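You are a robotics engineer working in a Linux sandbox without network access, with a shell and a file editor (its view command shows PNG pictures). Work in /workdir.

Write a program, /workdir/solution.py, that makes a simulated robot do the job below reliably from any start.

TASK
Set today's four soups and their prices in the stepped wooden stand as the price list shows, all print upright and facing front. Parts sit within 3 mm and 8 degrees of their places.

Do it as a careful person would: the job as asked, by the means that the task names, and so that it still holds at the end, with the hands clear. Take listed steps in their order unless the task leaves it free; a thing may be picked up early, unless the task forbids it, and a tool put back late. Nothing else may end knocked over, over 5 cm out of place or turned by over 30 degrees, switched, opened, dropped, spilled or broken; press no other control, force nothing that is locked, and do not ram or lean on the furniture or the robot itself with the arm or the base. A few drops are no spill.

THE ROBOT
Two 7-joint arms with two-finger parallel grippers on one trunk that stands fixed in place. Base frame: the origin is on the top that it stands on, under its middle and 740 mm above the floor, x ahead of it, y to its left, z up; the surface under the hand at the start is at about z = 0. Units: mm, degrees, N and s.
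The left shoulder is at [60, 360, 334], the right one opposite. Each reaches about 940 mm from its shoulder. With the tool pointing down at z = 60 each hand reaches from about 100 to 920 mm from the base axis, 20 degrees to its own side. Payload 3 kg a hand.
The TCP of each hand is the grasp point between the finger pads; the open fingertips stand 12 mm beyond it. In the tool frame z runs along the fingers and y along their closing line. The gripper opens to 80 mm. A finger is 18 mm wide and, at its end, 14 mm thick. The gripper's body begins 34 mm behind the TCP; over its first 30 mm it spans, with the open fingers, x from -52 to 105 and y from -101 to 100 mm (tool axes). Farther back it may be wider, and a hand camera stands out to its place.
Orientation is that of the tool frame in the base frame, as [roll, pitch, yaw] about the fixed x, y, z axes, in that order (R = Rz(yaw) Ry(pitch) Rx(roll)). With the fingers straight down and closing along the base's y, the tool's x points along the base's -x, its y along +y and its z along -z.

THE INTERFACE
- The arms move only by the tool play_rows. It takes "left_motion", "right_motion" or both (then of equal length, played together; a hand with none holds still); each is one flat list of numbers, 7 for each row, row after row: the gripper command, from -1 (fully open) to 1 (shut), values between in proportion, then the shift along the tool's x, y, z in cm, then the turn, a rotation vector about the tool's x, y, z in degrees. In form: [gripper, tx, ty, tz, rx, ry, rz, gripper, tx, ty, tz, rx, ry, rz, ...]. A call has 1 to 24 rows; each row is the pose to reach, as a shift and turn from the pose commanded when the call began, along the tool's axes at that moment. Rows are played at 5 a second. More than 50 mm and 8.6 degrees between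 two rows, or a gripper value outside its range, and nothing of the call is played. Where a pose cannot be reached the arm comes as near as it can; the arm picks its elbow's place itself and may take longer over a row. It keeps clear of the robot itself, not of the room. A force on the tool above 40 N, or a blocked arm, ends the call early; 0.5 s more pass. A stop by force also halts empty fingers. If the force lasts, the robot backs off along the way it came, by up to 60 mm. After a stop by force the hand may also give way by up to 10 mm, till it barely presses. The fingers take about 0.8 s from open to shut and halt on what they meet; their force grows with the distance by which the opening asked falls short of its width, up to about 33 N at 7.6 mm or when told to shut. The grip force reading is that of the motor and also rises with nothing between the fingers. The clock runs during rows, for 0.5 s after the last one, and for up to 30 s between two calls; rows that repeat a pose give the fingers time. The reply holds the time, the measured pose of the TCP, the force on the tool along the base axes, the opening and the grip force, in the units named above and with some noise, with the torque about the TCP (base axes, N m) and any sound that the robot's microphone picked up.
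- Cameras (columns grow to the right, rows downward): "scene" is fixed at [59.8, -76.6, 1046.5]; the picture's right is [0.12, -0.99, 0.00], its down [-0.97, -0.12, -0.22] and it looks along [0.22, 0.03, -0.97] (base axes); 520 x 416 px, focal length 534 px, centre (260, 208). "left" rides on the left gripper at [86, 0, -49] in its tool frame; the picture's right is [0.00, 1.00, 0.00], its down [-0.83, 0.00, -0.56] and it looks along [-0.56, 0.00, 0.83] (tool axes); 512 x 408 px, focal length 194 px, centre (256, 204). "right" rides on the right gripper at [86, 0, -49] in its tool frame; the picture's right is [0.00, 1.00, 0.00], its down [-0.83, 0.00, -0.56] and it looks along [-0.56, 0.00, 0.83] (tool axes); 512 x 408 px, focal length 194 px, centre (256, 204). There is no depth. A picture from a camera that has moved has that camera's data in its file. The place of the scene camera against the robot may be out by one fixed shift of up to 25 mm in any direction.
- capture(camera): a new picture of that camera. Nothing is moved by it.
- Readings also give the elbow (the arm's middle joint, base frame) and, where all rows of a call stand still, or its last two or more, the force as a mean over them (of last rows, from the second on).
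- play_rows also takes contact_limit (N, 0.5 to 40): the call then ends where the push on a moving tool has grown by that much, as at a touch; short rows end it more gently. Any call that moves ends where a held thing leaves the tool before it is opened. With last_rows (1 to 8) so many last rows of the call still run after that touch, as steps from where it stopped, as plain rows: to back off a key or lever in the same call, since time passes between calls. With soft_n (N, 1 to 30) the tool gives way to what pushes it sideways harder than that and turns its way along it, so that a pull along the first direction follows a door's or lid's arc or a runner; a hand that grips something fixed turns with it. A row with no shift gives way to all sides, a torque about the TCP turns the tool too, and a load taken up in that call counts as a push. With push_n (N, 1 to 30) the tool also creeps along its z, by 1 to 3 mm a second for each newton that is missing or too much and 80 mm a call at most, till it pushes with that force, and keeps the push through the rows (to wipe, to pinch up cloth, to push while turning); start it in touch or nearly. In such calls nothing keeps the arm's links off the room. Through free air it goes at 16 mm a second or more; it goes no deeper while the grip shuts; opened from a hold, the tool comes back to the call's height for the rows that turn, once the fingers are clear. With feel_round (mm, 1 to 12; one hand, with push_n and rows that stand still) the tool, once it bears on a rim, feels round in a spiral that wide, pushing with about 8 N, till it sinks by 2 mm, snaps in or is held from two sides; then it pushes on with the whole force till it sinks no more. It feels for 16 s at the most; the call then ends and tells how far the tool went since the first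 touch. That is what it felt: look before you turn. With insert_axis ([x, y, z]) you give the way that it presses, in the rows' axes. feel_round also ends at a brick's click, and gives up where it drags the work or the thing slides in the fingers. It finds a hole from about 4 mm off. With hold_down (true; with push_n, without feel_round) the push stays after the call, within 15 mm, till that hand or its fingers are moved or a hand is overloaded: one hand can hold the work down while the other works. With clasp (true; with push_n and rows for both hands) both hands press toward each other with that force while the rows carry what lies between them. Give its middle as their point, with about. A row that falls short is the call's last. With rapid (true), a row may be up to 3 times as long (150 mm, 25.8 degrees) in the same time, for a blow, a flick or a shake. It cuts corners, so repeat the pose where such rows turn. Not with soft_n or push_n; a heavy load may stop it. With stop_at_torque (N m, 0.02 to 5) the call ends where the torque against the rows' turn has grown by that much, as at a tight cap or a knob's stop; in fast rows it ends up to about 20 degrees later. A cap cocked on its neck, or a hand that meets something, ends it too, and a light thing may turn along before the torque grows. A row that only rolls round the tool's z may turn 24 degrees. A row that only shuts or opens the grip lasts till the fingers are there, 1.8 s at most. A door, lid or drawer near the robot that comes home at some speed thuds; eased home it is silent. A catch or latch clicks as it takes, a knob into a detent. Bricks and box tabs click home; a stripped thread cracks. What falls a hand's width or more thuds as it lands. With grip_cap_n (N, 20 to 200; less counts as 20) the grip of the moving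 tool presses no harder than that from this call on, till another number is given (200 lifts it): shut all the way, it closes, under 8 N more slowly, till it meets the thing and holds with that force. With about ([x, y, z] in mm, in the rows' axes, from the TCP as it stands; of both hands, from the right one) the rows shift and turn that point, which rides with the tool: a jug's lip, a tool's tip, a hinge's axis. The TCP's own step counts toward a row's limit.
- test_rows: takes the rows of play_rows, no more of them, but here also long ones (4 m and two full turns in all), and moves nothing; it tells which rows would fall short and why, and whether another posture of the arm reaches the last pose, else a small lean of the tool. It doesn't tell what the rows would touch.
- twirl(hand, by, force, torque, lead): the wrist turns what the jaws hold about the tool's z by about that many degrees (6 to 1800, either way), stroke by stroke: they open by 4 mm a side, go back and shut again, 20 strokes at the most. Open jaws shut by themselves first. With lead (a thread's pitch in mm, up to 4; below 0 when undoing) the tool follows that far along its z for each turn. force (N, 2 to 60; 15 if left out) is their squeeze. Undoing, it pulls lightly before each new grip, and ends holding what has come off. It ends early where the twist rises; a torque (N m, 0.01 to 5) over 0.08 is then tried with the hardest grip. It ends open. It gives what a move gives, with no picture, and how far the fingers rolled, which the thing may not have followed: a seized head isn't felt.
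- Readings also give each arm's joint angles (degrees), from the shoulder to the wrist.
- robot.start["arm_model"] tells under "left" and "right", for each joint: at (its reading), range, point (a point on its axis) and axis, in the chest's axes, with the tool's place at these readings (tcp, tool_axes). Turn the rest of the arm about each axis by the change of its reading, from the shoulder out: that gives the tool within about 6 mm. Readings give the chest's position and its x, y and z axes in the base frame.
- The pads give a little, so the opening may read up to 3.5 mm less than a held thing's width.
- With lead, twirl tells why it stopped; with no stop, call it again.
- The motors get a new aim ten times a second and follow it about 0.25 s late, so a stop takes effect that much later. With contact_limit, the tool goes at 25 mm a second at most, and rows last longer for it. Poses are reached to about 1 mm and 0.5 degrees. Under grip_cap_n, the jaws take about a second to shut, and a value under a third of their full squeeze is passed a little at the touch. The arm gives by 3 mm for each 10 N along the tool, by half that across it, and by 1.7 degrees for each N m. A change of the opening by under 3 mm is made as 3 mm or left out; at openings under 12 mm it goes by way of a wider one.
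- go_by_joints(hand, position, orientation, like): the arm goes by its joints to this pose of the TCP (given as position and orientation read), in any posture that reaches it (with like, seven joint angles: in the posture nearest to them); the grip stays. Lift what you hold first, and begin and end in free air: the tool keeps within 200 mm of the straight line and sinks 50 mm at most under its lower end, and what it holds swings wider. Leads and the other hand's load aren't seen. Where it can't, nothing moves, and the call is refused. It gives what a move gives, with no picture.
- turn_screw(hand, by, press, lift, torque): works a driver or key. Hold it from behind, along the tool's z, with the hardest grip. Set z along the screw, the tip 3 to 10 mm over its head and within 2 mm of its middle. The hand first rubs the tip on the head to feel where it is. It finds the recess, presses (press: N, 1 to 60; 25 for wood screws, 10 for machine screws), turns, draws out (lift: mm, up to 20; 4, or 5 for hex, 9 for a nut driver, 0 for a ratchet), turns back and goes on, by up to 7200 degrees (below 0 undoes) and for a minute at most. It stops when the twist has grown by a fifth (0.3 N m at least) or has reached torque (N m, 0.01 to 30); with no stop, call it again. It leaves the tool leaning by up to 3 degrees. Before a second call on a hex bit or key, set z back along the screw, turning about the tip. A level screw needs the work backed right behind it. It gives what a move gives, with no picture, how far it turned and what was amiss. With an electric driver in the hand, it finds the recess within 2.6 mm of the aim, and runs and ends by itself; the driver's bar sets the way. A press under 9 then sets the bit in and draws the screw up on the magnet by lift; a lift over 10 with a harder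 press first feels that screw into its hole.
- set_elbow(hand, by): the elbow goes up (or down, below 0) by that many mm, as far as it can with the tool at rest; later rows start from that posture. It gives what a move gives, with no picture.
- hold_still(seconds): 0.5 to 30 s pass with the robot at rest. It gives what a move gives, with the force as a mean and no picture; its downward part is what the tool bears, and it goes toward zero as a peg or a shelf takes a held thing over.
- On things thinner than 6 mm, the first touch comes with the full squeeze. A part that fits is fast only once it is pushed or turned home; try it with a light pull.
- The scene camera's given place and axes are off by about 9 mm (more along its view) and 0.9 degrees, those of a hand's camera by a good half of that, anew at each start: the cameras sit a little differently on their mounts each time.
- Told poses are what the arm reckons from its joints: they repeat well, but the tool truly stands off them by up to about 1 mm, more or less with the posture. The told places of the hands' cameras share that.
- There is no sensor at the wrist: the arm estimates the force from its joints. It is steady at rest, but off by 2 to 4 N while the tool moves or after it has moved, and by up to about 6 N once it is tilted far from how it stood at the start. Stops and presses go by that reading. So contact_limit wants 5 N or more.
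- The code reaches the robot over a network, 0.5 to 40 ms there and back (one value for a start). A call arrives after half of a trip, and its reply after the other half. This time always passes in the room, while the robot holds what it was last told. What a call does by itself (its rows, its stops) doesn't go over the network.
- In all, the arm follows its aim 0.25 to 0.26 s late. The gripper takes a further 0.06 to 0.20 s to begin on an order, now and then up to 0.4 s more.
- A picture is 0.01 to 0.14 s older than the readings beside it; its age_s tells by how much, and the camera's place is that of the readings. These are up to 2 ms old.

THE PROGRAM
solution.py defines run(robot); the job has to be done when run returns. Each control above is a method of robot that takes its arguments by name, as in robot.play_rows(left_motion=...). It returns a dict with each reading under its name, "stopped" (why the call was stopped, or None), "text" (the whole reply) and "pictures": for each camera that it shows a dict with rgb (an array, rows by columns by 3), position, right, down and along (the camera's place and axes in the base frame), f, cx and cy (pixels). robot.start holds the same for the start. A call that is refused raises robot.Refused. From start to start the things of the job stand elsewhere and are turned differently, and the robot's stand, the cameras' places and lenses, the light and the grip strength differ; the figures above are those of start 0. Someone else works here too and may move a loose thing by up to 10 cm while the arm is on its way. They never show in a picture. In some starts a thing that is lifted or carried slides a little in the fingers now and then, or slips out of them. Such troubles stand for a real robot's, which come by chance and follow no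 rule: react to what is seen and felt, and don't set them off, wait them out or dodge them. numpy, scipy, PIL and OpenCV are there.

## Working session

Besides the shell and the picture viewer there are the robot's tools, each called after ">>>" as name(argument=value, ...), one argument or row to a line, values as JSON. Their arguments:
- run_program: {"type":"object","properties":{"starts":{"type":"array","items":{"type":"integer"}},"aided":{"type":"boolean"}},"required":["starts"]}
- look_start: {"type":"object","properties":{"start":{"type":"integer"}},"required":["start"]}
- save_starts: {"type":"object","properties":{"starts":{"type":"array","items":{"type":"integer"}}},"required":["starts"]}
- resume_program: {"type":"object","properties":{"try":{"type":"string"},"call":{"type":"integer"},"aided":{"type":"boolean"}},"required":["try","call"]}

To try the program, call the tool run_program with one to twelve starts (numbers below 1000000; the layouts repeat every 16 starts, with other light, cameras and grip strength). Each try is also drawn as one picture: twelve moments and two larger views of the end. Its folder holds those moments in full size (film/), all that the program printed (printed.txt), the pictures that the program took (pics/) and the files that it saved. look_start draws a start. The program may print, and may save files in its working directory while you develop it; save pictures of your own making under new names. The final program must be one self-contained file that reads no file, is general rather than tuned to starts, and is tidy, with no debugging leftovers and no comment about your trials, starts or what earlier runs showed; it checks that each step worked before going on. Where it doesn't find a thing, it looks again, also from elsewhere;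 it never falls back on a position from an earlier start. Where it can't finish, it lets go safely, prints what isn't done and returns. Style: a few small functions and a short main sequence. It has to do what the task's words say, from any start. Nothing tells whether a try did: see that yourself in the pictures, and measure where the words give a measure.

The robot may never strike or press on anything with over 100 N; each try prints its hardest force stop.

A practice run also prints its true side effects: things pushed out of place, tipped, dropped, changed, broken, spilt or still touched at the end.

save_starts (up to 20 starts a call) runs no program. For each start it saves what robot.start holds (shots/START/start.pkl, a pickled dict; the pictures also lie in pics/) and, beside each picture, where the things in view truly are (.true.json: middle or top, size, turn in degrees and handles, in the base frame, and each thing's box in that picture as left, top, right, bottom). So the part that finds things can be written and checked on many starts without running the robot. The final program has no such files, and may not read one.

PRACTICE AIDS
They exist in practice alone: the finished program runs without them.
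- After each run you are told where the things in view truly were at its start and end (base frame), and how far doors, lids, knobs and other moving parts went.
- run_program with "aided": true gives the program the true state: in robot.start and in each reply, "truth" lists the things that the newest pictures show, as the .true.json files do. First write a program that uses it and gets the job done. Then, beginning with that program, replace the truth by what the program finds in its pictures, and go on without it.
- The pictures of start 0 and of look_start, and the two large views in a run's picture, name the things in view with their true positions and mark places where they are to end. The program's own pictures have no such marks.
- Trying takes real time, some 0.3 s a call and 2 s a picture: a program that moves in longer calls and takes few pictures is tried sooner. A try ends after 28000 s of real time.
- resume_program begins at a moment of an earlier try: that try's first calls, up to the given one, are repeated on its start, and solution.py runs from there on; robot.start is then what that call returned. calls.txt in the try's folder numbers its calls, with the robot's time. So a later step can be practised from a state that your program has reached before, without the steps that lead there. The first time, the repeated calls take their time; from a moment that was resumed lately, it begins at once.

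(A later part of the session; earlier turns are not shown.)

```bash
cd /workdir && cat src/a_geo.py src/b_arm.py
```

```text
"""Sets the day's soups and prices in the stepped stand as the price list shows.

Lengths are in mm, angles in degrees, poses are 4 x 4 matrices in the base frame.
The frame of a part has x along its print, -y out of its front and z out of its top.
"""
import contextlib
import copy
import functools
import itertools
from types import SimpleNamespace

import cv2
import numpy as np
from scipy import ndimage
from scipy.optimize import linear_sum_assignment
from scipy.spatial.transform import Rotation


class Trouble(Exception):
    """A step did not work out."""


class NoWay(Trouble):
    """An arm cannot get somewhere; nothing was touched."""


# ------------------------------------------------------------------ geometry

def turn(axis, degrees):
    """Poses turned about the coordinate axis 0, 1 or 2."""
    a = np.radians(np.asarray(degrees, float))
    i, j = (axis + 1) % 3, (axis + 2) % 3
    t = np.tile(np.eye(4), a.shape + (1, 1))
    t[..., i, i] = t[..., j, j] = np.cos(a)
    t[..., j, i], t[..., i, j] = np.sin(a), -np.sin(a)
    return t


def shift(x=0.0, y=0.0, z=0.0):
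    t = np.eye(4)
    t[:3, 3] = x, y, z
    return t


def pose(position, axes):
    t = shift(*position)
    t[:3, :3] = axes
    return t


def twist(v):
    """The pose for a shift v[:3] and a rotation vector v[3:]."""
    return pose(v[:3], Rotation.from_rotvec(v[3:], degrees=True).as_matrix())


def between(a, b):
    """The shift and rotation vector that lead from pose a to pose b, in the axes of a."""
    t = inverse(a) @ b
    return np.r_[t[:3, 3], Rotation.from_matrix(t[:3, :3]).as_rotvec(degrees=True)]


def apply(t, points):
    return np.asarray(points, float) @ t[..., :3, :3].swapaxes(-1, -2) + (t[:3, 3] if t.ndim == 2 else t[..., None, :3, 3])


def unit(v):
    return v / np.maximum(norm(v, axis=-1, keepdims=True), 1e-9)


def box(x, y, z, frame=np.eye(4)):
    """A box, as its middle's pose and its half sizes, from its three ranges in a frame."""
    ranges = np.array([x, y, z], float)
    return frame @ shift(*ranges.mean(1)), np.ptp(ranges, axis=1) / 2


def stack(boxes):
    return np.array([b[0] for b in boxes]), np.array([b[1] for b in boxes])


def point_gaps(points, poses, halves):
    """Signed distances from points (..., n, 3) to boxes (..., m): shape (..., n, m)."""
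    offset = points[..., None, :, :] - poses[..., :, None, :3, 3]
    out = np.abs(offset @ poses[..., :3, :3]) - halves[:, None]
    return (norm(np.maximum(out, 0), axis=-1) + np.minimum(out.max(-1), 0)).swapaxes(-1, -2)


def box_gaps(poses, halves, obstacles, far=30.0):
    """For each set of moving boxes (n, k) the least gap of each box to the obstacles, up to far."""
    where, size = obstacles
    gaps = np.full(poses.shape[:2], far)
    rough = point_gaps(poses[..., :3, 3], where, size) - norm(halves, axis=1)[:, None]
    n, k, m = np.nonzero(rough < far)
    a, b = poses[n, k, :3, :3].swapaxes(1, 2), where[m, :3, :3].swapaxes(1, 2)
    crossed = np.cross(a[:, :, None], b[:, None]).reshape(-1, 9, 3)
    crossed = np.where(norm(crossed, axis=2, keepdims=True) > 1e-3, unit(crossed), a[:, :1])
    axes = np.concatenate([a, b, crossed], 1)
    apart = np.abs(axes @ (poses[n, k, :3, 3] - where[m, :3, 3])[..., None])
    apart -= np.abs(axes @ a.swapaxes(1, 2)) @ halves[k, :, None] + np.abs(axes @ b.swapaxes(1, 2)) @ size[m, :, None]
    np.minimum.at(gaps, (n, k), apart.max(1)[:, 0])
    return gaps


inverse, norm = np.linalg.inv, np.linalg.norm


# ------------------------------------------------------------------ the robot's body

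JOINT_AXES = 2, 1, 2, 1, 2, 1, 2
UPPER_ARM, FOREARM, WRIST = np.array([82.5, 0, 316]), np.array([-82.5, 0, 384]), np.array([-88.0, 0, 207])
LINK_BALLS = np.array([  # joint, middle, radius
    (0, 0, -62, 0, 64), (0, 0, 62, 0, 64), (2, 0, 0, 100, 64), (2, 0, 0, 170, 62), (2, 0, 0, 235, 62),
    (2, 45, 35, 285, 60), (3, 0, 52, 0, 60), (3, 0, -52, 0, 60), (3, -50, -30, 40, 60), (3, -82, 0, 100, 60),
    (3, -82, 0, 160, 60), (4, 0, 35, -170, 52), (4, 0, 72, -120, 40), (4, 0, 80, -65, 42), (4, 0, 70, 0, 56),
    (4, 0, 5, 0, 56), (5, -88, 0, -30, 52), (5, -88, 0, 20, 52), (6, 0, 0, 65, 50)], float)
UPPER_BALLS, FORE_BALLS, WRIST_BALLS = slice(0, 5), slice(9, 14), slice(14, None)
FOOT_BALLS = np.array([(0, 0, -325, 77), (0, 0, -270, 73), (0, 0, -205, 66), (0, 0, -140, 62), (0, 0, -75, 68)], float)
MAST_BALLS = np.array([(-0.205 * (z - 100), 0, z, 24) for z in range(120, 850, 30)]
                      + [(-130, 0, z, 110) for z in (940, 1040)], float)
MAST_BOXES = [box((-115, 74), (-30, 30), (80, 114)), box((-38, 38), (-38, 38), (0, 90))] \
    + [box((-51, 51), (-28, 28), (0, 52), turn(2, a)) for a in (0, 60, 120)]
UNTWISTED = np.array([180, 180, 90, 180, 85, 180, 360])  # go_by_joints may find no way out of postures beyond this
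TIP = 12.0
FINGERS, HAND_BOXES = 4, 10  # how many boxes stand for the fingers, and for the whole hand


@functools.cache
def hand_boxes(opening):
    """The gripper and its camera in the tool frame."""
    inner = opening / 2
    tips = [box((-9, 9), (s * inner, s * (inner + 14)), (-12, TIP)) for s in (-1, 1)]
    roots = [box((-11, 11), (s * (inner + 4), s * (inner + 27)), (-36, -12)) for s in (-1, 1)]
    return tips + roots + [box((-22, 22), (-102, 102), (-60, -34)), box((-31, 31), (-102, 102), (-125, -55)),
                           box((-54, -25), (-24, 24), (-90, -45)), box((25, 70), (-10, 10), (-104, -68)),
                           box((64, 110), (-17, 17), (-90, -44)), box((-60, 60), (-90, 90), (-165, -115))]


def told_tool(reading, name):
    axes = Rotation.from_euler("xyz", reading[name + "_orientation"], degrees=True).as_matrix()
    return pose(reading[name + "_position"], axes)


def told_camera(shot):
    axes = np.array([shot["right"], shot["down"], shot["along"]], float).T
    return pose(shot["position"], Rotation.from_matrix(axes).as_matrix())


class Arm:
    """Kinematics of one arm, and the state of its hand."""

    def __init__(self, name, start):
        model = start["arm_model"][name]
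        mirror = np.sign(model["axis"][0][2])
        self.name = name
        self.shoulder = np.add(model["point"][0], start["chest position"])
        self.signs = np.array([mirror, 1] * 3 + [mirror])
        self.low, self.high = np.clip(np.transpose(model["range"]), -UNTWISTED, UNTWISTED)
        self.rest = np.array([0, -38, 0, 62, 0, 100, 0.0])
        self.foot_balls = FOOT_BALLS + np.r_[self.shoulder, 0]
        foot = shift(*self.shoulder[:2])
        self.foot_boxes = [box((-160, 20), (-104, 104), (0, 20), foot), box((-150, 5), (-82, 82), (0, 115), foot)]
        shot = start["pictures"][name]
        self.mount = inverse(told_tool(start, name)) @ told_camera(shot)
        self.focal, self.mount_error, self.red_gain = shot["f"], np.eye(4), None
        self.opening, self.command, self.load = 80.0, -1.0, None
        self.lookouts, self.lookout_tools = self.downward_postures()

    def hand(self):
        """The boxes around the hand and what it holds, in the tool frame."""
        return hand_boxes(self.opening) + ([(self.load.in_hand, self.load.part.half)] if self.load else [])

    def frames(self, q):
        """The poses after each joint and of the tool, for postures (n, 7): shape (n, 8, 4, 4)."""
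        steps = self.shoulder, (0, 0, 0), (0, 0, 0), UPPER_ARM, FOREARM, (0, 0, 0), (WRIST[0], 0, 0)
        out = [np.eye(4)]
        for step, axis, angle in zip(steps, JOINT_AXES, (np.atleast_2d(q) * self.signs).T):
            out.append(out[-1] @ shift(*step) @ turn(axis, angle))
        return np.stack(out[1:] + [out[-1] @ shift(z=WRIST[2])], 1)

    def tool(self, q):
        return self.frames(q)[0, -1]

    def balls(self, frames):
        links = frames[:, LINK_BALLS[:, 0].astype(int)]
        return (links[..., :3, :3] @ LINK_BALLS[:, 1:4, None])[..., 0] + links[..., :3, 3]

    def slack(self, q):
        return np.minimum(q - self.low, self.high - q)

    def postures(self, tool, step=4.0):
        """All postures that give this tool pose, sampled along the last joint."""
        q7 = np.repeat(np.arange(self.low[6], self.high[6], step) * self.signs[6], 2)
        r6 = (tool @ turn(2, -q7))[:, :3, :3]
        wrist = tool[:3, 3] - r6 @ WRIST - self.shoulder
        a, b = norm(UPPER_ARM), norm(FOREARM)
        bend = np.arctan2(*UPPER_ARM[::2]) - np.arctan2(*FOREARM[::2])
        with np.errstate(invalid="ignore"):
            q4 = np.degrees(bend + np.arccos(((wrist ** 2).sum(1) - a * a - b * b) / (2 * a * b)))
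            in4, in6 = turn(1, -q4)[:, :3, :3] @ UPPER_ARM + FOREARM, (wrist[:, None] @ r6)[:, 0]
            q5 = np.degrees(np.arcsin(-in6[:, 1] / in4[:, 0]))
            q5[1::2] = 180 - q5[1::2]
            q6 = np.degrees(np.arctan2(in4[:, 0] * np.cos(np.radians(q5)), in4[:, 2]) - np.arctan2(in6[:, 0], in6[:, 2]))
            r3 = r6 @ (turn(1, -q6) @ turn(2, -q5) @ turn(1, -q4))[:, :3, :3]
            q1, q2, q3 = np.degrees([np.arctan2(r3[:, 1, 2], r3[:, 0, 2]), np.arccos(r3[:, 2, 2]),
                                     np.arctan2(r3[:, 2, 1], -r3[:, 2, 0])])
            q = np.r_[np.c_[q1, q2, q3, q4, q5, q6, q7], np.c_[q1 + 180, -q2, q3 + 180, q4, q5, q6, q7]] * self.signs
            q = (q - self.low) % 360 + self.low
            return q[self.slack(q).min(1) > 0]

    def follow(self, q, *tools):
        """The postures through which straight moves of the tool lead, or None where they can't."""
        path, goals = [np.array(q, float)], []
        for begin, end in zip((self.tool(q),) + tools, tools):
            way = between(begin, end)
            goals += [begin @ twist(way * part) for part in np.linspace(0, 1, 2 + int(max(norm(way[:3]) / 30, norm(way[3:]) / 8)))[1:]]
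        for goal in goals:
            for _ in range(3):
                frames = self.frames(q)[0]
                axes = frames[np.arange(7), :3, JOINT_AXES] * self.signs[:, None]
                jacobian = np.c_[np.radians(np.cross(axes, frames[7, :3, 3] - frames[:7, :3, 3])), axes].T
                error = (between(frames[7], goal).reshape(2, 3) @ frames[7, :3, :3].T).ravel()
                q = q + jacobian.T @ np.linalg.solve(jacobian @ jacobian.T + 1e-3 * np.eye(6), error)
            if self.slack(q).min() < 1 or np.abs(error).max() > 0.5 or np.abs(q - path[-1]).max() > 30:
                return None
            path.append(q)

    def strain(self, q):
        """How awkward postures are."""
        near_end = (np.maximum(18 - self.slack(q), 0) ** 2).sum(-1) / 4
        return near_end + np.abs(q) @ [0.15, 0.15, 0.25, 0, 0.35, 0, 0] + 2 * np.maximum(60 - q[..., 3], 0)

    def downward_postures(self):
        """Many postures with the hand over the table, to choose viewpoints from, and their tool poses."""
        random = np.random.default_rng(0)
        q = random.uniform([-75, -55, -35, 35, -45, -45, -195], [140, 75, 35, 168, 45, 45, 105], (260000, 7))
        q[:, 5] += 180 - q[:, 1] - q[:, 3]
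        q = q[self.slack(q).min(1) > 5]
        tools = np.concatenate([self.frames(some)[:, -1] for some in np.array_split(q, 20)])
        x, y, z = tools[:, :3, 3].T
        keep = (x > -80) & (x < 640) & (np.abs(y) < 680) & (z > 85) & (z < 520) & (random.uniform(size=len(q)) < (200 / z) ** 2)
        return q[keep], tools[keep]

    def give_up_lookouts_near(self, q):
        keep = norm(self.lookout_tools[:, :3, 3] - self.tool(q)[:3, 3], axis=1) > 50
        self.lookouts, self.lookout_tools = self.lookouts[keep], self.lookout_tools[keep]
```

```bash
cd /workdir && cat src/c_see.py src/d_stand.py
```

```text
# ------------------------------------------------------------------ seeing

TABLE_GREEN = 0.085  # the table's greenness once the colour cast is taken out
CELL, CHART_CORNER, CHART_SIZE = 2.0, np.array([-100.0, -800]), (450, 800)
CELLS = np.stack(np.meshgrid(*map(np.arange, CHART_SIZE)), -1) * CELL + CHART_CORNER


def greenness(red, green):
    return (green - red) / (green + red + 30)


def red_gain(red, green):
    """The factor on red that takes the colour cast out of a picture that mostly shows the table."""
    hue = greenness(red, green)
    table = np.abs(hue - np.percentile(hue[(hue > 0.04) & (hue < 0.16)], 70)) < 0.02
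    red, green = np.median(red[table]), np.median(green[table])
    return float((green - TABLE_GREEN * (green + 30)) / (red * (1 + TABLE_GREEN)))


def blur(image, sigma):
    return cv2.GaussianBlur(np.asarray(image, np.float32), (0, 0), sigma)


class View:
    """A picture of a hand camera; balls are the parts of the robot that may stand in it."""

    def __init__(self, shot, arm, tool, balls):
        self.told, self.arm, self.tool, self.balls = told_camera(shot), arm, tool, balls
        self.hand = [(tool @ where, half + 2) for where, half in hand_boxes(arm.opening)[:FINGERS + 2]]
        self.load = [(tool @ where, half + 3) for where, half in arm.hand()[HAND_BOXES:]]
        self.focal, self.centre = shot["f"], np.array([shot["cx"], shot["cy"]]) - 0.5
        self.size = np.array(shot["rgb"].shape[1::-1])
        red, green, blue = cv2.split(blur(shot["rgb"], 0.5))
        arm.red_gain = arm.red_gain or red_gain(red, green)
        self.green = greenness(red * arm.red_gain, green) / TABLE_GREEN
        self.grey = (red + green + blue) / 3
        self.grey /= self.grey.mean()
        plain = (np.abs(self.green - 1.1) < 0.4) & (self.grey > 0.42)
        self.shade = self.grey * (blur(plain, 9) + 1e-3) / (blur(self.grey * plain, 9) + 1e-3)
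        self.table = np.min([self.green, 1.5 * self.shade - 0.3, 2 - 15 * greenness(green, blue)], 0)
        self.table[self.doubtful() | (blur(self.green > 1.9, 2) > 0.03)] = 0

    @property
    def camera(self):
        return self.told @ self.arm.mount_error

    def project(self, points, camera=None):
        local = apply(inverse(self.camera if camera is None else camera), points)
        return self.centre + self.focal * local[..., :2] / np.maximum(local[..., 2:], 1e-3)

    def sample(self, image, pixels):
        return ndimage.map_coordinates(image, [pixels[..., 1], pixels[..., 0]], order=1)

    def sees(self, points, boxes=()):
        """Which points lie in the picture and are hidden neither by the robot nor by these boxes."""
        pixels = self.project(points)
        seen = ((pixels > 3) & (pixels < self.size - 4)).all(-1)
        seen[seen] = ~hidden(self.camera[:3, 3], points[seen], self.hand + list(boxes), self.balls)
        return seen

    def sharpness(self, corners, boxes):
        """How finely the picture shows these rectangles; 0 for those that are partly hidden."""
        sharp = sharpness(self.camera[None], self.focal, corners, self.size[1] / 2)[0]
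        return sharp * self.sees(probes(corners), boxes).all(1)

    def doubtful(self):
        """The pixels that may show the robot, or show the table too coarsely."""
        pixels, eye = np.stack(np.meshgrid(*[np.arange(2, size, 4) for size in self.size]), -1), self.camera[:3, 3]
        ends = apply(self.camera, 650 * np.dstack([(pixels - self.centre) / self.focal, np.ones(pixels.shape[:2])]))
        hand, body = (hidden(eye, ends.reshape(-1, 3), *screens).reshape(pixels.shape[:2])
                      for screens in ((self.hand + self.load,), (MAST_BOXES, self.balls)))
        mask = cv2.dilate(np.uint8(hand), np.ones((7, 7))) | body | (ends[..., 2] > 0) | (unit(ends - eye)[..., 2] > -0.4)
        return cv2.resize(mask, self.size.tolist(), interpolation=cv2.INTER_NEAREST) > 0

    def flattened(self, image, plane, corner, step, size):
        """An image as it appears on the x-y plane of a pose, in a grid from a corner on."""
        lens = np.array([[self.focal, 0, self.centre[0]], [0, self.focal, self.centre[1]], [0, 0, 1]])
        grid = np.array([[step, 0, corner[0]], [0, step, corner[1]], [0, 0, 0], [0, 0, 1]])
        return cv2.warpPerspective(image, lens @ (inverse(self.camera) @ plane)[:3] @ grid, size,
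                                   flags=cv2.INTER_LINEAR | cv2.WARP_INVERSE_MAP)

    def chart(self, image, height):
        return self.flattened(np.float32(image), shift(z=height), CHART_CORNER, CELL, CHART_SIZE)

    def patch(self, face, half):
        """The grey picture of a rectangle, at two pixels a millimetre."""
        return self.flattened(self.grey, face, 0.25 - np.array(half), 0.5, (int(4 * half[0]), int(4 * half[1])))


def hidden(eye, points, boxes, balls=()):
    """Which points are hidden from the eye by boxes or balls."""
    rays, (poses, halves) = points - eye, stack(boxes)
    begin, along = (eye - poses[:, None, :3, 3]) @ poses[:, :3, :3], rays @ poses[:, :3, :3] + 1e-9
    a, b = (-halves[:, None] - begin) / along, (halves[:, None] - begin) / along
    enter, leave = np.minimum(a, b).max(2), np.maximum(a, b).min(2)
    blocked = ((enter < leave) & (enter > 0) & (enter < 1 - 1.5 / norm(rays, axis=1))).any(0)
    if len(balls):
        ahead = unit(rays) @ (balls[:, :3] - eye).T
        aside = ((balls[:, :3] - eye) ** 2).sum(1) - ahead ** 2
        blocked |= ((aside < balls[:, 3] ** 2) & (ahead > 0) & (ahead < norm(rays, axis=1)[:, None])).any(1)
    return blocked


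def find_rectangles(chart, half, yaw_step, least):
    """Yields the level poses at which a rectangle is filled in a chart while its rim is not, best first."""
    reach = int((norm(half) + 8) / CELL)
    spots = (np.stack(np.meshgrid(*[np.arange(-reach, reach + 1)] * 2), -1) * CELL)
    scores, yaws = np.zeros(chart.shape, np.float32), np.zeros(chart.shape)
    for yaw in np.arange(0, 180, yaw_step):
        out = (np.abs(spots @ turn(2, yaw)[:2, :2]) - half).max(-1)
        inside, rim = out < -1, (out > 1.5) & (out < 8)
        score = cv2.filter2D(chart, -1, inside / inside.sum() - rim / rim.sum(), borderType=cv2.BORDER_CONSTANT)
        yaws[score > scores], scores = yaw, np.maximum(score, scores)
    while scores.max() > least:
        best = np.unravel_index(scores.argmax(), scores.shape)
        found = shift(*CELLS[best]) @ turn(2, yaws[best])
        yield found, scores[best]
        scores[covered([(found, np.array(half))], 7)] = 0


def covered(boxes, margin):
    """The cells of a chart under these boxes."""
    mask = np.zeros(CHART_SIZE[::-1], np.uint8)
    for where, half in boxes:
        half = np.r_[half + margin, 0][:3]
        corners = apply(where, half * list(itertools.product((-1, 1), repeat=3)))[:, :2]
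        cv2.fillConvexPoly(mask, cv2.convexHull(np.int32((corners - CHART_CORNER) / CELL + 0.5)), 1)
    return mask > 0


def outline(corners, spacing, inset=2.0):
    """Points along a line of corners, each with its direction: shape (n, 2, 3)."""
    corners, out = np.array(corners, float), []
    for a, b in zip(corners[:-1], corners[1:]):
        length = norm(b - a)
        out += [(a + unit(b - a) * s, unit(b - a)) for s in np.linspace(inset, length - inset, 1 + int(length / spacing))]
    return np.array(out)


def rectangle(x, y, z, spacing):
    """The outline of a level rectangle, anticlockwise seen from above."""
    return outline([(x[i], y[j], z) for i, j in ((0, 0), (1, 0), (1, 1), (0, 1), (0, 0))], spacing)


def find_edges(view, image, edges, reach, least):
    """Search across model edges for a rise of the image to their left; gives pixels, normals and which were found."""
    pixels = view.project(edges[:, 0])
    along = unit(view.project(edges[:, 0] + 0.5 * edges[:, 1]) - pixels)
    normals = np.c_[along[:, 1], -along[:, 0]]
    steps = np.arange(-reach - 1, reach + 1.01, 0.5)
    lines = pixels[:, None] + steps[:, None] * normals[:, None]
    profile = np.mean([view.sample(image, lines + s * along[:, None]) for s in (-1, 0, 1)], 0)
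    rise, steps = (profile[:, 2:] - profile[:, :-2]), steps[1:-1]
    peaks = (rise[:, 1:-1] >= rise[:, :-2]) & (rise[:, 1:-1] > rise[:, 2:]) & (rise[:, 1:-1] > least)
    best = 1 + (peaks * np.sqrt(np.abs(rise[:, 1:-1])) * np.exp(-(steps[1:-1] / reach) ** 2)).argmax(1)
    a, b, c = (rise[np.arange(len(best)), best + k] for k in (-1, 0, 1))
    offset = steps[best] + 0.25 * np.clip((a - c) / np.minimum(a - 2 * b + c, -1e-9), -1, 1)
    return pixels + offset[:, None] * normals, normals, peaks.any(1)


def fit(where, spread, views, model, reaches, arms=()):
    """Fit a pose, and the camera mounts of these arms, to the edges in the views.

    spread tells how far each of the pose's six freedoms may be off. model(view, pose) lists the visible edges
    as (image, edges in the thing's frame, least rise). Gives the pose and the share of edges that agree with it.
    """
    spread = np.r_[np.maximum(spread, 1e-4), np.tile([5, 5, 5, 0.6, 0.6, 0.6], len(arms))]
    x = np.r_[np.zeros(6), *[between(np.eye(4), arm.mount_error) for arm in arms]]

    def misses(x, matches):
        mounts = {arm: twist(x[6 * i + 6:6 * i + 12]) for i, arm in enumerate(arms)}
        placed = where @ twist(x[:6])
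        return np.concatenate([((view.project(apply(placed, points), view.told @ mounts.get(view.arm, view.arm.mount_error))
                                 - pixels) * normals).sum(1) for view, points, pixels, normals in matches])

    for reach in reaches:
        placed, matches, count = where @ twist(x[:6]), [], 0
        for view in views:
            zoom = np.clip(view.focal / apply(inverse(view.camera), placed[:3, 3])[2], 1, 2)
            for image, edges, least in model(view, placed):
                if len(edges):
                    moved = np.stack([apply(placed, edges[:, 0]), edges[:, 1] @ placed[:3, :3].T], 1)
                    pixels, normals, found = find_edges(view, image, moved, round(reach * zoom), least)
                    matches.append((view, edges[found, 0], pixels[found], normals[found] / zoom))
                    count += len(edges)
        if sum(len(match[1]) for match in matches) < 6:
            return placed, 0.0
        miss = misses(x, matches)
        slopes = np.array([(misses(x + 0.01 * e, matches) - miss) / 0.01 for e in np.eye(len(x))]).T
        step = np.zeros(len(x))
        for scale in np.geomspace(reach, max(reach / 5, 0.4), 6):
            weights = 1 / (1 + ((miss + slopes @ step) / scale) ** 2) ** 2
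            step = -np.linalg.solve(slopes.T * weights @ slopes + np.diag(spread ** -2),
                                    slopes.T * weights @ miss + x / spread ** 2)
        x += step
        for i, arm in enumerate(arms):
            arm.mount_error = twist(x[6 * i + 6:6 * i + 12])
    return where @ twist(x[:6]), (np.abs(miss + slopes @ step) < 1).sum() / count


def rectangles(frames, half):
    """The corners of rectangles in the x-y planes of these poses."""
    return apply(frames, np.array([(-1, -1, 0), (1, -1, 0), (1, 1, 0), (-1, 1, 0)]) * np.r_[half, 0])


def probes(corners):
    """Points spread over rectangles (m, 4, 3)."""
    return np.concatenate([corners, (corners + np.roll(corners, 1, 1)) / 2, corners.mean(1, keepdims=True)], 1)


def sharpness(cameras, focal, corners, lowest):
    """Pixels a millimetre, in their worst direction, on rectangles (m, 4, 3) for cameras (n, 4, 4).

    It is 0 for those that face away, leave the picture or reach below the row lowest, counted from its middle.
    """
    local = (corners.reshape(-1, 3) - cameras[:, None, :3, 3]) @ cameras[:, :3, :3]
    pixels = (focal * local[..., :2] / np.maximum(local[..., 2:], 1e-3)).reshape(len(cameras), -1, 4, 2)
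    inside = ((pixels > (-243, -191)) & (pixels < (243, lowest))).all((2, 3))
    u, v = [(pixels[:, :, a] + pixels[:, :, 2] - pixels[:, :, 0] - pixels[:, :, b])
            / (2 * norm(corners[:, a] - corners[:, 0], axis=1)[:, None]) for a, b in ((1, 3), (3, 1))]
    area = u[..., 1] * v[..., 0] - u[..., 0] * v[..., 1]
    total = (u ** 2 + v ** 2).sum(-1) / 2 + 1e-9
    return inside * np.maximum(area, 0) / np.sqrt(total + np.sqrt(np.maximum(total ** 2 - area ** 2, 0)))


# ------------------------------------------------------------------ the stand and the price list

BLOCK, BAR = np.array([12.0, 8, 18]), np.array([62.5, 8, 18])  # half sizes
STAND_HALF, POCKET_DEPTH = np.array([151.0, 100]), 9.0
STEP_FRONTS, STEP_TOPS = np.array([-100.0, -50, 0, 50]), np.array([22.0, 42, 62, 82])
POCKET_X, POCKET_Y = (-78.8, 25.0, 55.0, 97.9, 127.9), STEP_FRONTS + 17.1
POCKET_RIMS = [(63.5, 9.0, 0.0)] + [(12.7, 8.7, 1.2)] * 4  # half sizes, and the depth of the chamfer
STEP_EDGES = np.concatenate([rectangle((-151.5, 151.5), (y - 0.4, y + 50.4), z, 8) for y, z in zip(STEP_FRONTS, STEP_TOPS)])
POCKET_EDGES = np.concatenate([rectangle((x - a, x + a), (y + b, y - b), z - chamfer, 5)
                               for y, z in zip(POCKET_Y, STEP_TOPS) for x, (a, b, chamfer) in zip(POCKET_X, POCKET_RIMS)])
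LIST_LEAN = 60.0  # the list's frame lies in its plane, at the table, with y up the sheet
LINE_Y, FIELD_X = (55.6, 106.7, 157.8, 209.0), (-103.7, 32.7, 71.8, 128.6, 168.0)
LINE_EDGES = np.concatenate([rectangle((-198.5, 198.5), (y - 24, y + 24), 0, 12) for y in LINE_Y])
HEADING_EDGES = rectangle((-198.5, 198.5), (257, 300), 0, 12)


def stand_boxes(stand):
    return [box((-STAND_HALF[0], STAND_HALF[0]), (y, STAND_HALF[1]), (0, z), stand) for y, z in zip(STEP_FRONTS, STEP_TOPS)]


def stand_model(things=(), pockets=True):
    """The stand's edges for fit(): its outline against the table and the pockets' rims."""
    def model(view, stand):
        steps, eye = stand_boxes(stand), view.camera[:3, 3]
        screens = steps + list(things) + MAST_BOXES + view.load
        beside = apply(stand, STEP_EDGES[:, 0] + 3 * np.cross(STEP_EDGES[:, 1], [0, 0, 1]))
        behind = eye + (beside - eye) * eye[2] / (eye[2] - beside[:, 2:])
        free = view.sees(apply(stand, STEP_EDGES[:, 0]), screens) & ~hidden(eye, behind, steps)
        rims = view.sees(apply(shift(z=1.2) @ stand, POCKET_EDGES[:, 0]), screens) & pockets
        return [(-view.green, STEP_EDGES[free], 0.25), (view.grey, POCKET_EDGES[rims], 0.03)]
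    return model


def find_stand(views, bare):
    """The pose of the stand, from where the views show wood and never the bare table."""
    wood = sum(view.chart(view.green < -0.8, 20) for view in views)
    wood /= sum(view.chart(view.grey > 0, 20) for view in views) + 1e-3
    for rough, _ in find_rectangles(np.minimum(2 * wood, 1 - bare), STAND_HALF, 4, 0.3):
        fits = [fit(rough @ turn(2, flip), [20, 20, 0, 0, 0, 5], views, stand_model(pockets=False), [10, 7, 5, 3])[0]
                for flip in (0, 180)]
        return max((fit(where, [5, 5, 0, 0, 0, 2], views, stand_model(), [3, 2]) for where in fits), key=lambda f: f[1])[0]


def list_model(view, board):
    """The list's edges for fit(): those of its orange lines and of its green heading."""
    return [(image, edges[view.sees(apply(board, edges[:, 0]))], 0.3)
            for image, edges in ((-view.green, LINE_EDGES), (view.green, HEADING_EDGES))]


def find_list(views):
    """The rough pose of the price list, from the colours of its heading, its lines and its margins."""
    places = np.array([shift(x, y) for x in range(380, 640, 8) for y in range(-350, 350, 10)])
    boards = (places[:, None] @ turn(2, np.arange(-110, -69, 4)) @ turn(0, LIST_LEAN)).reshape(-1, 4, 4)
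    marks = [(2, 20, [(x, 278, 0) for x in (-190, -165, -140, 140, 165, 190)]),
             (-20, -0.8, [(x, y + 10, 0) for x in (-192, -14, 10, 100, 191) for y in LINE_Y]),
             (-0.7, 0.6, [(x, y, 0) for x in (-170, -100, -35, 72, 168) for y in LINE_Y[::3] + (20, 245)])]
    scores = sum(np.prod([view.sample(blur((view.green > low) & (view.green < high), 2), view.project(apply(boards, spots))).mean(1)
                          for low, high, spots in marks], 0) for view in views)
    return boards[scores.argmax()] if scores.max() > 0.03 else None


def read_list(view, board):
    """The print that belongs in each pocket, by step and place; an orange field stays empty."""
    wanted = {}
    for (step, y), (place, x) in itertools.product(enumerate(LINE_Y), enumerate(FIELD_X)):
        field, half = board @ shift(x, y), (13, 17.5) if place else (80, 17.5)
        if np.median(view.flattened(view.green, field, -np.array(half), half[1] / 4, (6, 9))) > -0.7:
            wanted[step, place] = glyph(ink(view.patch(field, half)))
    return wanted


def is_name(patch):
    return patch.shape[1] > 2 * patch.shape[0]


def ink(patch):
    """How much each pixel stands out of its row: dark for a name, bright for a digit."""
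    ground = cv2.morphologyEx(patch, cv2.MORPH_CLOSE if is_name(patch) else cv2.MORPH_OPEN, np.ones((1, 61)))
    return np.abs(patch - ground) / (ground if is_name(patch) else patch.max() + 0.15)


def extent(profile, gap):
    """The middle and the length of the longest stretch in which a profile is high, but for short gaps."""
    high = np.flatnonzero(profile >= 0.35 * np.percentile(profile, 95))
    run = max(np.split(high, np.flatnonzero(np.diff(high) > gap) + 1), key=len)
    return (run[0] + run[-1]) / 2, run[-1] - run[0] + 1


def glyph(inked):
    """Print cut out by its own middle and size, so that prints of any size can be compared."""
    inked = np.maximum(inked - np.percentile(inked, 8, axis=0), 0)
    inked = np.float32(np.minimum(inked / (np.percentile(inked, 98) + 1e-6), 1))
    gaps = (20, 1) if is_name(inked) else (1, 1)
    middle, lengths = np.transpose([extent(np.percentile(inked, 92, axis=axis), gaps[axis]) for axis in (0, 1)])
    size, steps = ((160, 24), lengths / (144, 19)) if is_name(inked) else ((24, 32), lengths[[1, 1]] / 26)
    cut = np.c_[np.diag(steps), middle - steps * (np.array(size) - 1) / 2]
    return cv2.warpAffine(inked, cut, size, flags=cv2.INTER_LINEAR | cv2.WARP_INVERSE_MAP)


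def likeness(a, b):
    """The correlation of two prints, once they are laid over each other and made equally sharp."""
    if a.shape != b.shape:
        return 0.0
    warp = np.eye(2, 3, dtype=np.float32)
    try:
        warp = cv2.findTransformECC(a, b, warp, cv2.MOTION_AFFINE, (cv2.TERM_CRITERIA_COUNT, 20, 0), None, 5)[1]
    except cv2.error:
        pass
    if np.abs(warp[:, :2] - np.eye(2)).max() < 0.27:
        b = cv2.warpAffine(b, warp, a.shape[::-1], flags=cv2.INTER_LINEAR | cv2.WARP_INVERSE_MAP)
    return max(np.corrcoef(blur(a, one).ravel(), blur(b, other).ravel())[0, 1]
               for one, other in ((0.5, 0.5), (1, 0.5), (1.5, 0.5), (0.5, 1), (0.5, 1.5)))
```

```bash
cd /workdir && cat src/e_parts.py src/f_world.py
```

```text
# ------------------------------------------------------------------ the bars and blocks

FRONT, BACK, TOP, BOTTOM = range(4)
FACE_TURNS = np.array([turn(0, 90), turn(2, 180) @ turn(0, 90), turn(0, 0), turn(0, 180),
                       turn(2, 90) @ turn(0, 90), turn(2, -90) @ turn(0, 90)])
TELLING, LEGIBLE = 0.45, 0.9  # pixels a millimetre that tell print from none, and one print from another
UPRIGHT, FLAT, ON_END = turn(0, 0), turn(0, -90), turn(1, 90)


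class Part:
    """A name bar or a number block."""

    def __init__(self, half, where):
        self.half, self.pose, self.bar = half, where, half[0] > 30
        self.sizes = np.abs(half @ FACE_TURNS[:, :3, :3]).round(3)
        self.faces = np.array([face @ shift(z=size[2]) for face, size in zip(FACE_TURNS, self.sizes)])
        self.edges = [outline(rectangles(face, size[:2])[[0, 1, 2, 3, 0]], 4) for face, size in zip(self.faces, self.sizes)]
        self.print, self.sharp = None, np.zeros(4)
        self.home, self.handled, self.reachable = where, False, False

    @property
    def box(self):
        return self.pose, self.half

    @property
    def upright(self):
        return bool(self.pose[2, 2] > 0.99)

    def label(self, face):
        """The pose and half sizes of the field on a face that may bear print."""
        blank = 3.5 if face in (FRONT, BACK) and self.sharp[BOTTOM] else 0
        return self.pose @ self.faces[face] @ shift(y=blank), self.sizes[face, :2] - (8 if self.bar else 2.5, 2 + blank)

    def model(self, screens):
        """The part's edges for fit(): its outline, and the rim of the face that the light falls on."""
        def model(view, where):
            eye, lit, found = apply(inverse(where), view.camera[:3, 3]), (FACE_TURNS[:, :3, 2] @ where[2, :3]).argmax(), []
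            for face, edges in enumerate(self.edges):
                if apply(inverse(self.faces[face]), eye)[2] > 0:
                    outward = np.cross(edges[:, 1], FACE_TURNS[face, :3, 2])
                    crease = ((eye - edges[:, 0]) * outward).sum(1) > 0
                    bright = (crease | self.bar) & (face == lit)
                    seen = view.sees(apply(where, edges[:, 0]), screens)
                    found += [(edges[seen & bright], edges[seen & ~bright & ~crease])]
            if not found:
                return []
            rim, outer = map(np.concatenate, zip(*found))
            return [(view.grey, rim, 0.03), (-np.abs(view.green), outer, 0.1) if self.bar else (-view.grey, outer, 0.06)]
        return model

    def has_its_colour(self, views, screens):
        """Whether these views show black where a block should be, or cream where a bar should be."""
        points, colours = apply(self.pose, np.array(list(itertools.product((-0.6, 0, 0.6), repeat=3))) * self.half), []
        for view in views:
            pixels = view.project(points[view.sees(points, screens)])
            colours += zip(view.sample(view.green, pixels), view.sample(view.shade, pixels))
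        (least_green, least_shade), (green, shade) = np.percentile(colours or [(1, 1)], [15, 50], axis=0)
        return least_green > -0.8 and green < 0.65 and (shade > 0.55 if self.bar else least_shade < 0.6)

    def settle(self, views, screens, reaches=(5, 3, 2)):
        """Fit the pose of a part that rests on the table; gives the share of its edges that agree."""
        level = np.abs(self.pose[2, :3])
        self.pose, share = fit(self.pose, np.r_[6 * (1 - level), 15 * level], views, self.model(screens), reaches)
        return share

    def is_there(self, views, screens):
        views, probe = clearest(views, self.pose[:3, 3], screens), copy.copy(self)
        return probe.settle(views, screens) > 0.5 and coincide(self, probe) and self.has_its_colour(views, screens)

    def refit(self, views, screens):
        """Fit the pose anew in the clearest views; until the part is read, it may also turn out to lie otherwise."""
        if self.settle(clearest(views, self.pose[:3, 3], screens), screens) < 0.85 and self.sharp[FRONT] < LEGIBLE:
            level = self.pose[:3, 0 if abs(self.pose[2, 0]) < 0.5 else 2]
            other, _ = best_part(shift(*self.pose[:2, 3]) @ turn(2, np.degrees(np.arctan2(level[1], level[0]))), self.half, views, screens)
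            if not coincide(self, other):
                self.pose, self.sharp, self.print = other.pose, other.sharp, None

    def study(self, views, screens):
        """Turn the part's frame so that its front and top are the printed faces, and keep the print of its front."""
        def best_look(face):
            sharp = [view.sharpness(rectangles(*self.label(face))[None], screens)[0] for view in views]
            return max(sharp), views[np.argmax(sharp)]

        for pair, flip in (((TOP, BOTTOM), turn(1, 180)), ((FRONT, BACK), turn(2, 180))):
            (sharp, view), face = max(((best_look(face), face) for face in pair), key=lambda look: look[0][0])
            if sharp > max(TELLING, self.sharp[pair[1]]):
                self.sharp[pair[1]] = sharp
                if (np.percentile(ink(view.patch(*self.label(face))), 93) > (0.14 if self.bar else 0.3)) != (face == pair[0]):
                    self.pose, self.sharp[FRONT] = self.pose @ flip, 0
        sharp, view = best_look(FRONT)
        if self.upright and self.sharp[BACK] and sharp > max(TELLING, self.sharp[FRONT]):
            self.sharp[FRONT], self.print = sharp, glyph(ink(view.patch(*self.label(FRONT))))

    def unread(self):
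        """The faces that still have to be looked at, each with how finely it was seen."""
        faces = ([FRONT] if self.sharp[BACK] else [FRONT, BACK]) * self.upright + ([] if self.sharp[BOTTOM] else [TOP, BOTTOM])
        return [(rectangles(*self.label(face)), self.sharp[face]) for face in faces if self.sharp[face] < LEGIBLE]


def resting(spot, half, attitude):
    """The pose of a part that rests in this attitude on a level spot."""
    return spot @ shift(z=np.abs(attitude[2, :3]) @ half) @ attitude


def clearest(views, point, screens, count=4):
    """The nearest views that show a point."""
    showing = [view for view in views if view.sees(point[None], screens)[0]]
    return sorted(showing, key=lambda view: norm(view.camera[:3, 3] - point))[:count]


def best_part(spot, half, views, screens):
    """The part on a spot that fits the views best, with the share of its edges that agree."""
    views, fits = clearest(views, spot[:3, 3] + [0, 0, 16], screens), []
    for attitude, yaw in itertools.product((UPRIGHT, FLAT, ON_END), (0, 45, 90, 135)):
        if half is BLOCK or yaw == 0:
            part = Part(half, resting(spot @ turn(2, yaw), half, attitude))
            fits.append((part, part.settle(views, screens)))
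    return max(fits, key=lambda pair: pair[1])


def bare_chart(views, heights):
    """How surely each cell is bare, because some view saw the table through it at one of these heights."""
    return np.clip(2 * np.max([view.chart(view.table, z) for view in views for z in heights], 0) - 0.8, 0, 1)


def find_parts(views, screens):
    """The parts that explain the small things on the table, other than these screens."""
    parts, disc = [], cv2.getStructuringElement(cv2.MORPH_ELLIPSE, (27, 27))
    for half, heights, footprint in ((BAR, (3, 18, 33), (63, 9)), (BAR, (3, 13), (63, 19)), (BAR, (3, 60, 110), (19, 9)),
                                     (BLOCK, (3, 18, 33), (13, 9)), (BLOCK, (3, 13), (17, 11))):
        small = cv2.morphologyEx(1 - bare_chart(views, heights), cv2.MORPH_TOPHAT, disc)
        small[covered([part.box for part in parts] + screens[len(MAST_BOXES):], 6)] = 0
        for spot, _ in find_rectangles(small, footprint, 4 if half is BAR else 15, 0.45):
            others = screens + [other.box for other in parts]
            part, share = best_part(spot, half, views, others)
            if share > 0.5 and box_gaps(part.pose[None, None], half[None], stack(others)) > -4 \
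                    and part.has_its_colour(clearest(views, part.pose[:3, 3], others), others):
                parts.append(part)
    return parts


# ------------------------------------------------------------------ what is known of the room

FAR = 1500.0
PROP_HEIGHT, STAND_HEIGHT = 52.0, STEP_TOPS[-1] - POCKET_DEPTH + 2 * BLOCK[2]


def slab(height):
    return box((-FAR, FAR), (-FAR, FAR), (-FAR, height))


def walls(far, right, left):
    """The table, the walls at its far and left edges, the neighbour's things to its right and the unseen room behind."""
    return [slab(0), box((far - 15, FAR), (-FAR, FAR), (0, FAR)), box((-FAR, FAR), (left - 15, FAR), (0, FAR)),
            box((-FAR, FAR), (-FAR, right - 90), (0, 330)), box((-FAR, -330), (-FAR, FAR), (0, FAR))]


def list_box(board):
    return box((-214, 214), (0, 314), (-170, 0), board)


class World:
    """The things found so far, and the pictures since anything was last found to have moved."""

    def __init__(self):
        self.stand = self.board = self.edges = None
        self.settled = False
        self.wanted, self.placed, self.parts, self.clutter, self.views, self.failures = {}, {}, [], [], [], []

    def pocket(self, place):
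        """The pose of a part that sits in a pocket."""
        step, column = place
        return self.stand @ shift(POCKET_X[column], POCKET_Y[step], STEP_TOPS[step] - POCKET_DEPTH + BLOCK[2])

    def contents(self, without=None):
        """The loose and the placed parts, as boxes."""
        return [part.box for part in self.parts if part is not without] \
            + [(self.pocket(place), part.half) for place, part in self.placed.items() if part is not without]

    def screens(self, without=None):
        """The boxes that can block a view."""
        return MAST_BOXES + self.contents(without) + (stand_boxes(self.stand) + [list_box(self.board)] if self.edges else [])

    def obstacles(self, without=None):
        return walls(*self.edges) + self.screens(without) + self.clutter

    def hazards(self):
        """What a quick move stays out of: also the space into which someone may have moved things."""
        if not self.edges:
            return walls(695, -560, 545) + MAST_BOXES + [slab(250), box((400, FAR), (-FAR, FAR), (0, 290))]
        near_stand = box(*np.outer(STAND_HALF + 100, (-1, 1)), (0, STAND_HEIGHT), self.stand)
        return walls(*self.edges) + MAST_BOXES + [slab(PROP_HEIGHT + 8), near_stand, list_box(self.board)] + self.contents()

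    def check_stand(self, view):
        """Make sure that the stand is still in its place, if this view shows enough of it."""
        spots = np.array([self.pocket(place) @ shift(z=POCKET_DEPTH - BLOCK[2]) for place in self.wanted])
        if (view.sharpness(rectangles(spots, BLOCK[:2]), MAST_BOXES + stand_boxes(self.stand)) > 0.4).sum() > 3 \
                and fit(self.stand, [3, 3, 0, 0, 0, 1], [view], stand_model(self.contents()), [3, 2])[1] < 0.45:
            raise Trouble("the stand has been moved")

    def measure_table(self):
        bare = cv2.morphologyEx(np.uint8(bare_chart(self.views, [0]) > 0.5), cv2.MORPH_OPEN, np.ones((9, 9)))
        pieces, _ = ndimage.label(bare)
        x, y = CELLS[(pieces > 0) & (np.bincount(pieces.ravel())[pieces] > 10000)].T
        self.edges = np.percentile(x, 99.9), *np.percentile(y, [0.05, 99.95])

    def unexplained(self, arms):
        """The cells of the table that are neither bare nor under something known."""
        far, right, left = self.edges
        cells = (bare_chart(self.views, (3, 13)) < 0.5) & ~covered(self.screens(), 6)
        for arm in arms:
            cells &= ~covered(arm.foot_boxes, 6) & (norm(CELLS - arm.shoulder[:2], axis=2) > FOOT_BALLS[0, 3] + 6)
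        cells &= covered([box((-50, far), (right, left), (0, 1))], -8)
        return cv2.morphologyEx(np.uint8(cells), cv2.MORPH_OPEN, np.ones((4, 4))) > 0


def tiles(cells, size):
    """For each square of a grid that holds some of these cells, the least and the greatest of them."""
    spots = CELLS[cells]
    _, tile = np.unique(spots // size, axis=0, return_inverse=True)
    return [(spots[tile == i].min(0) - 1, spots[tile == i].max(0) + 1) for i in np.unique(tile)]
```

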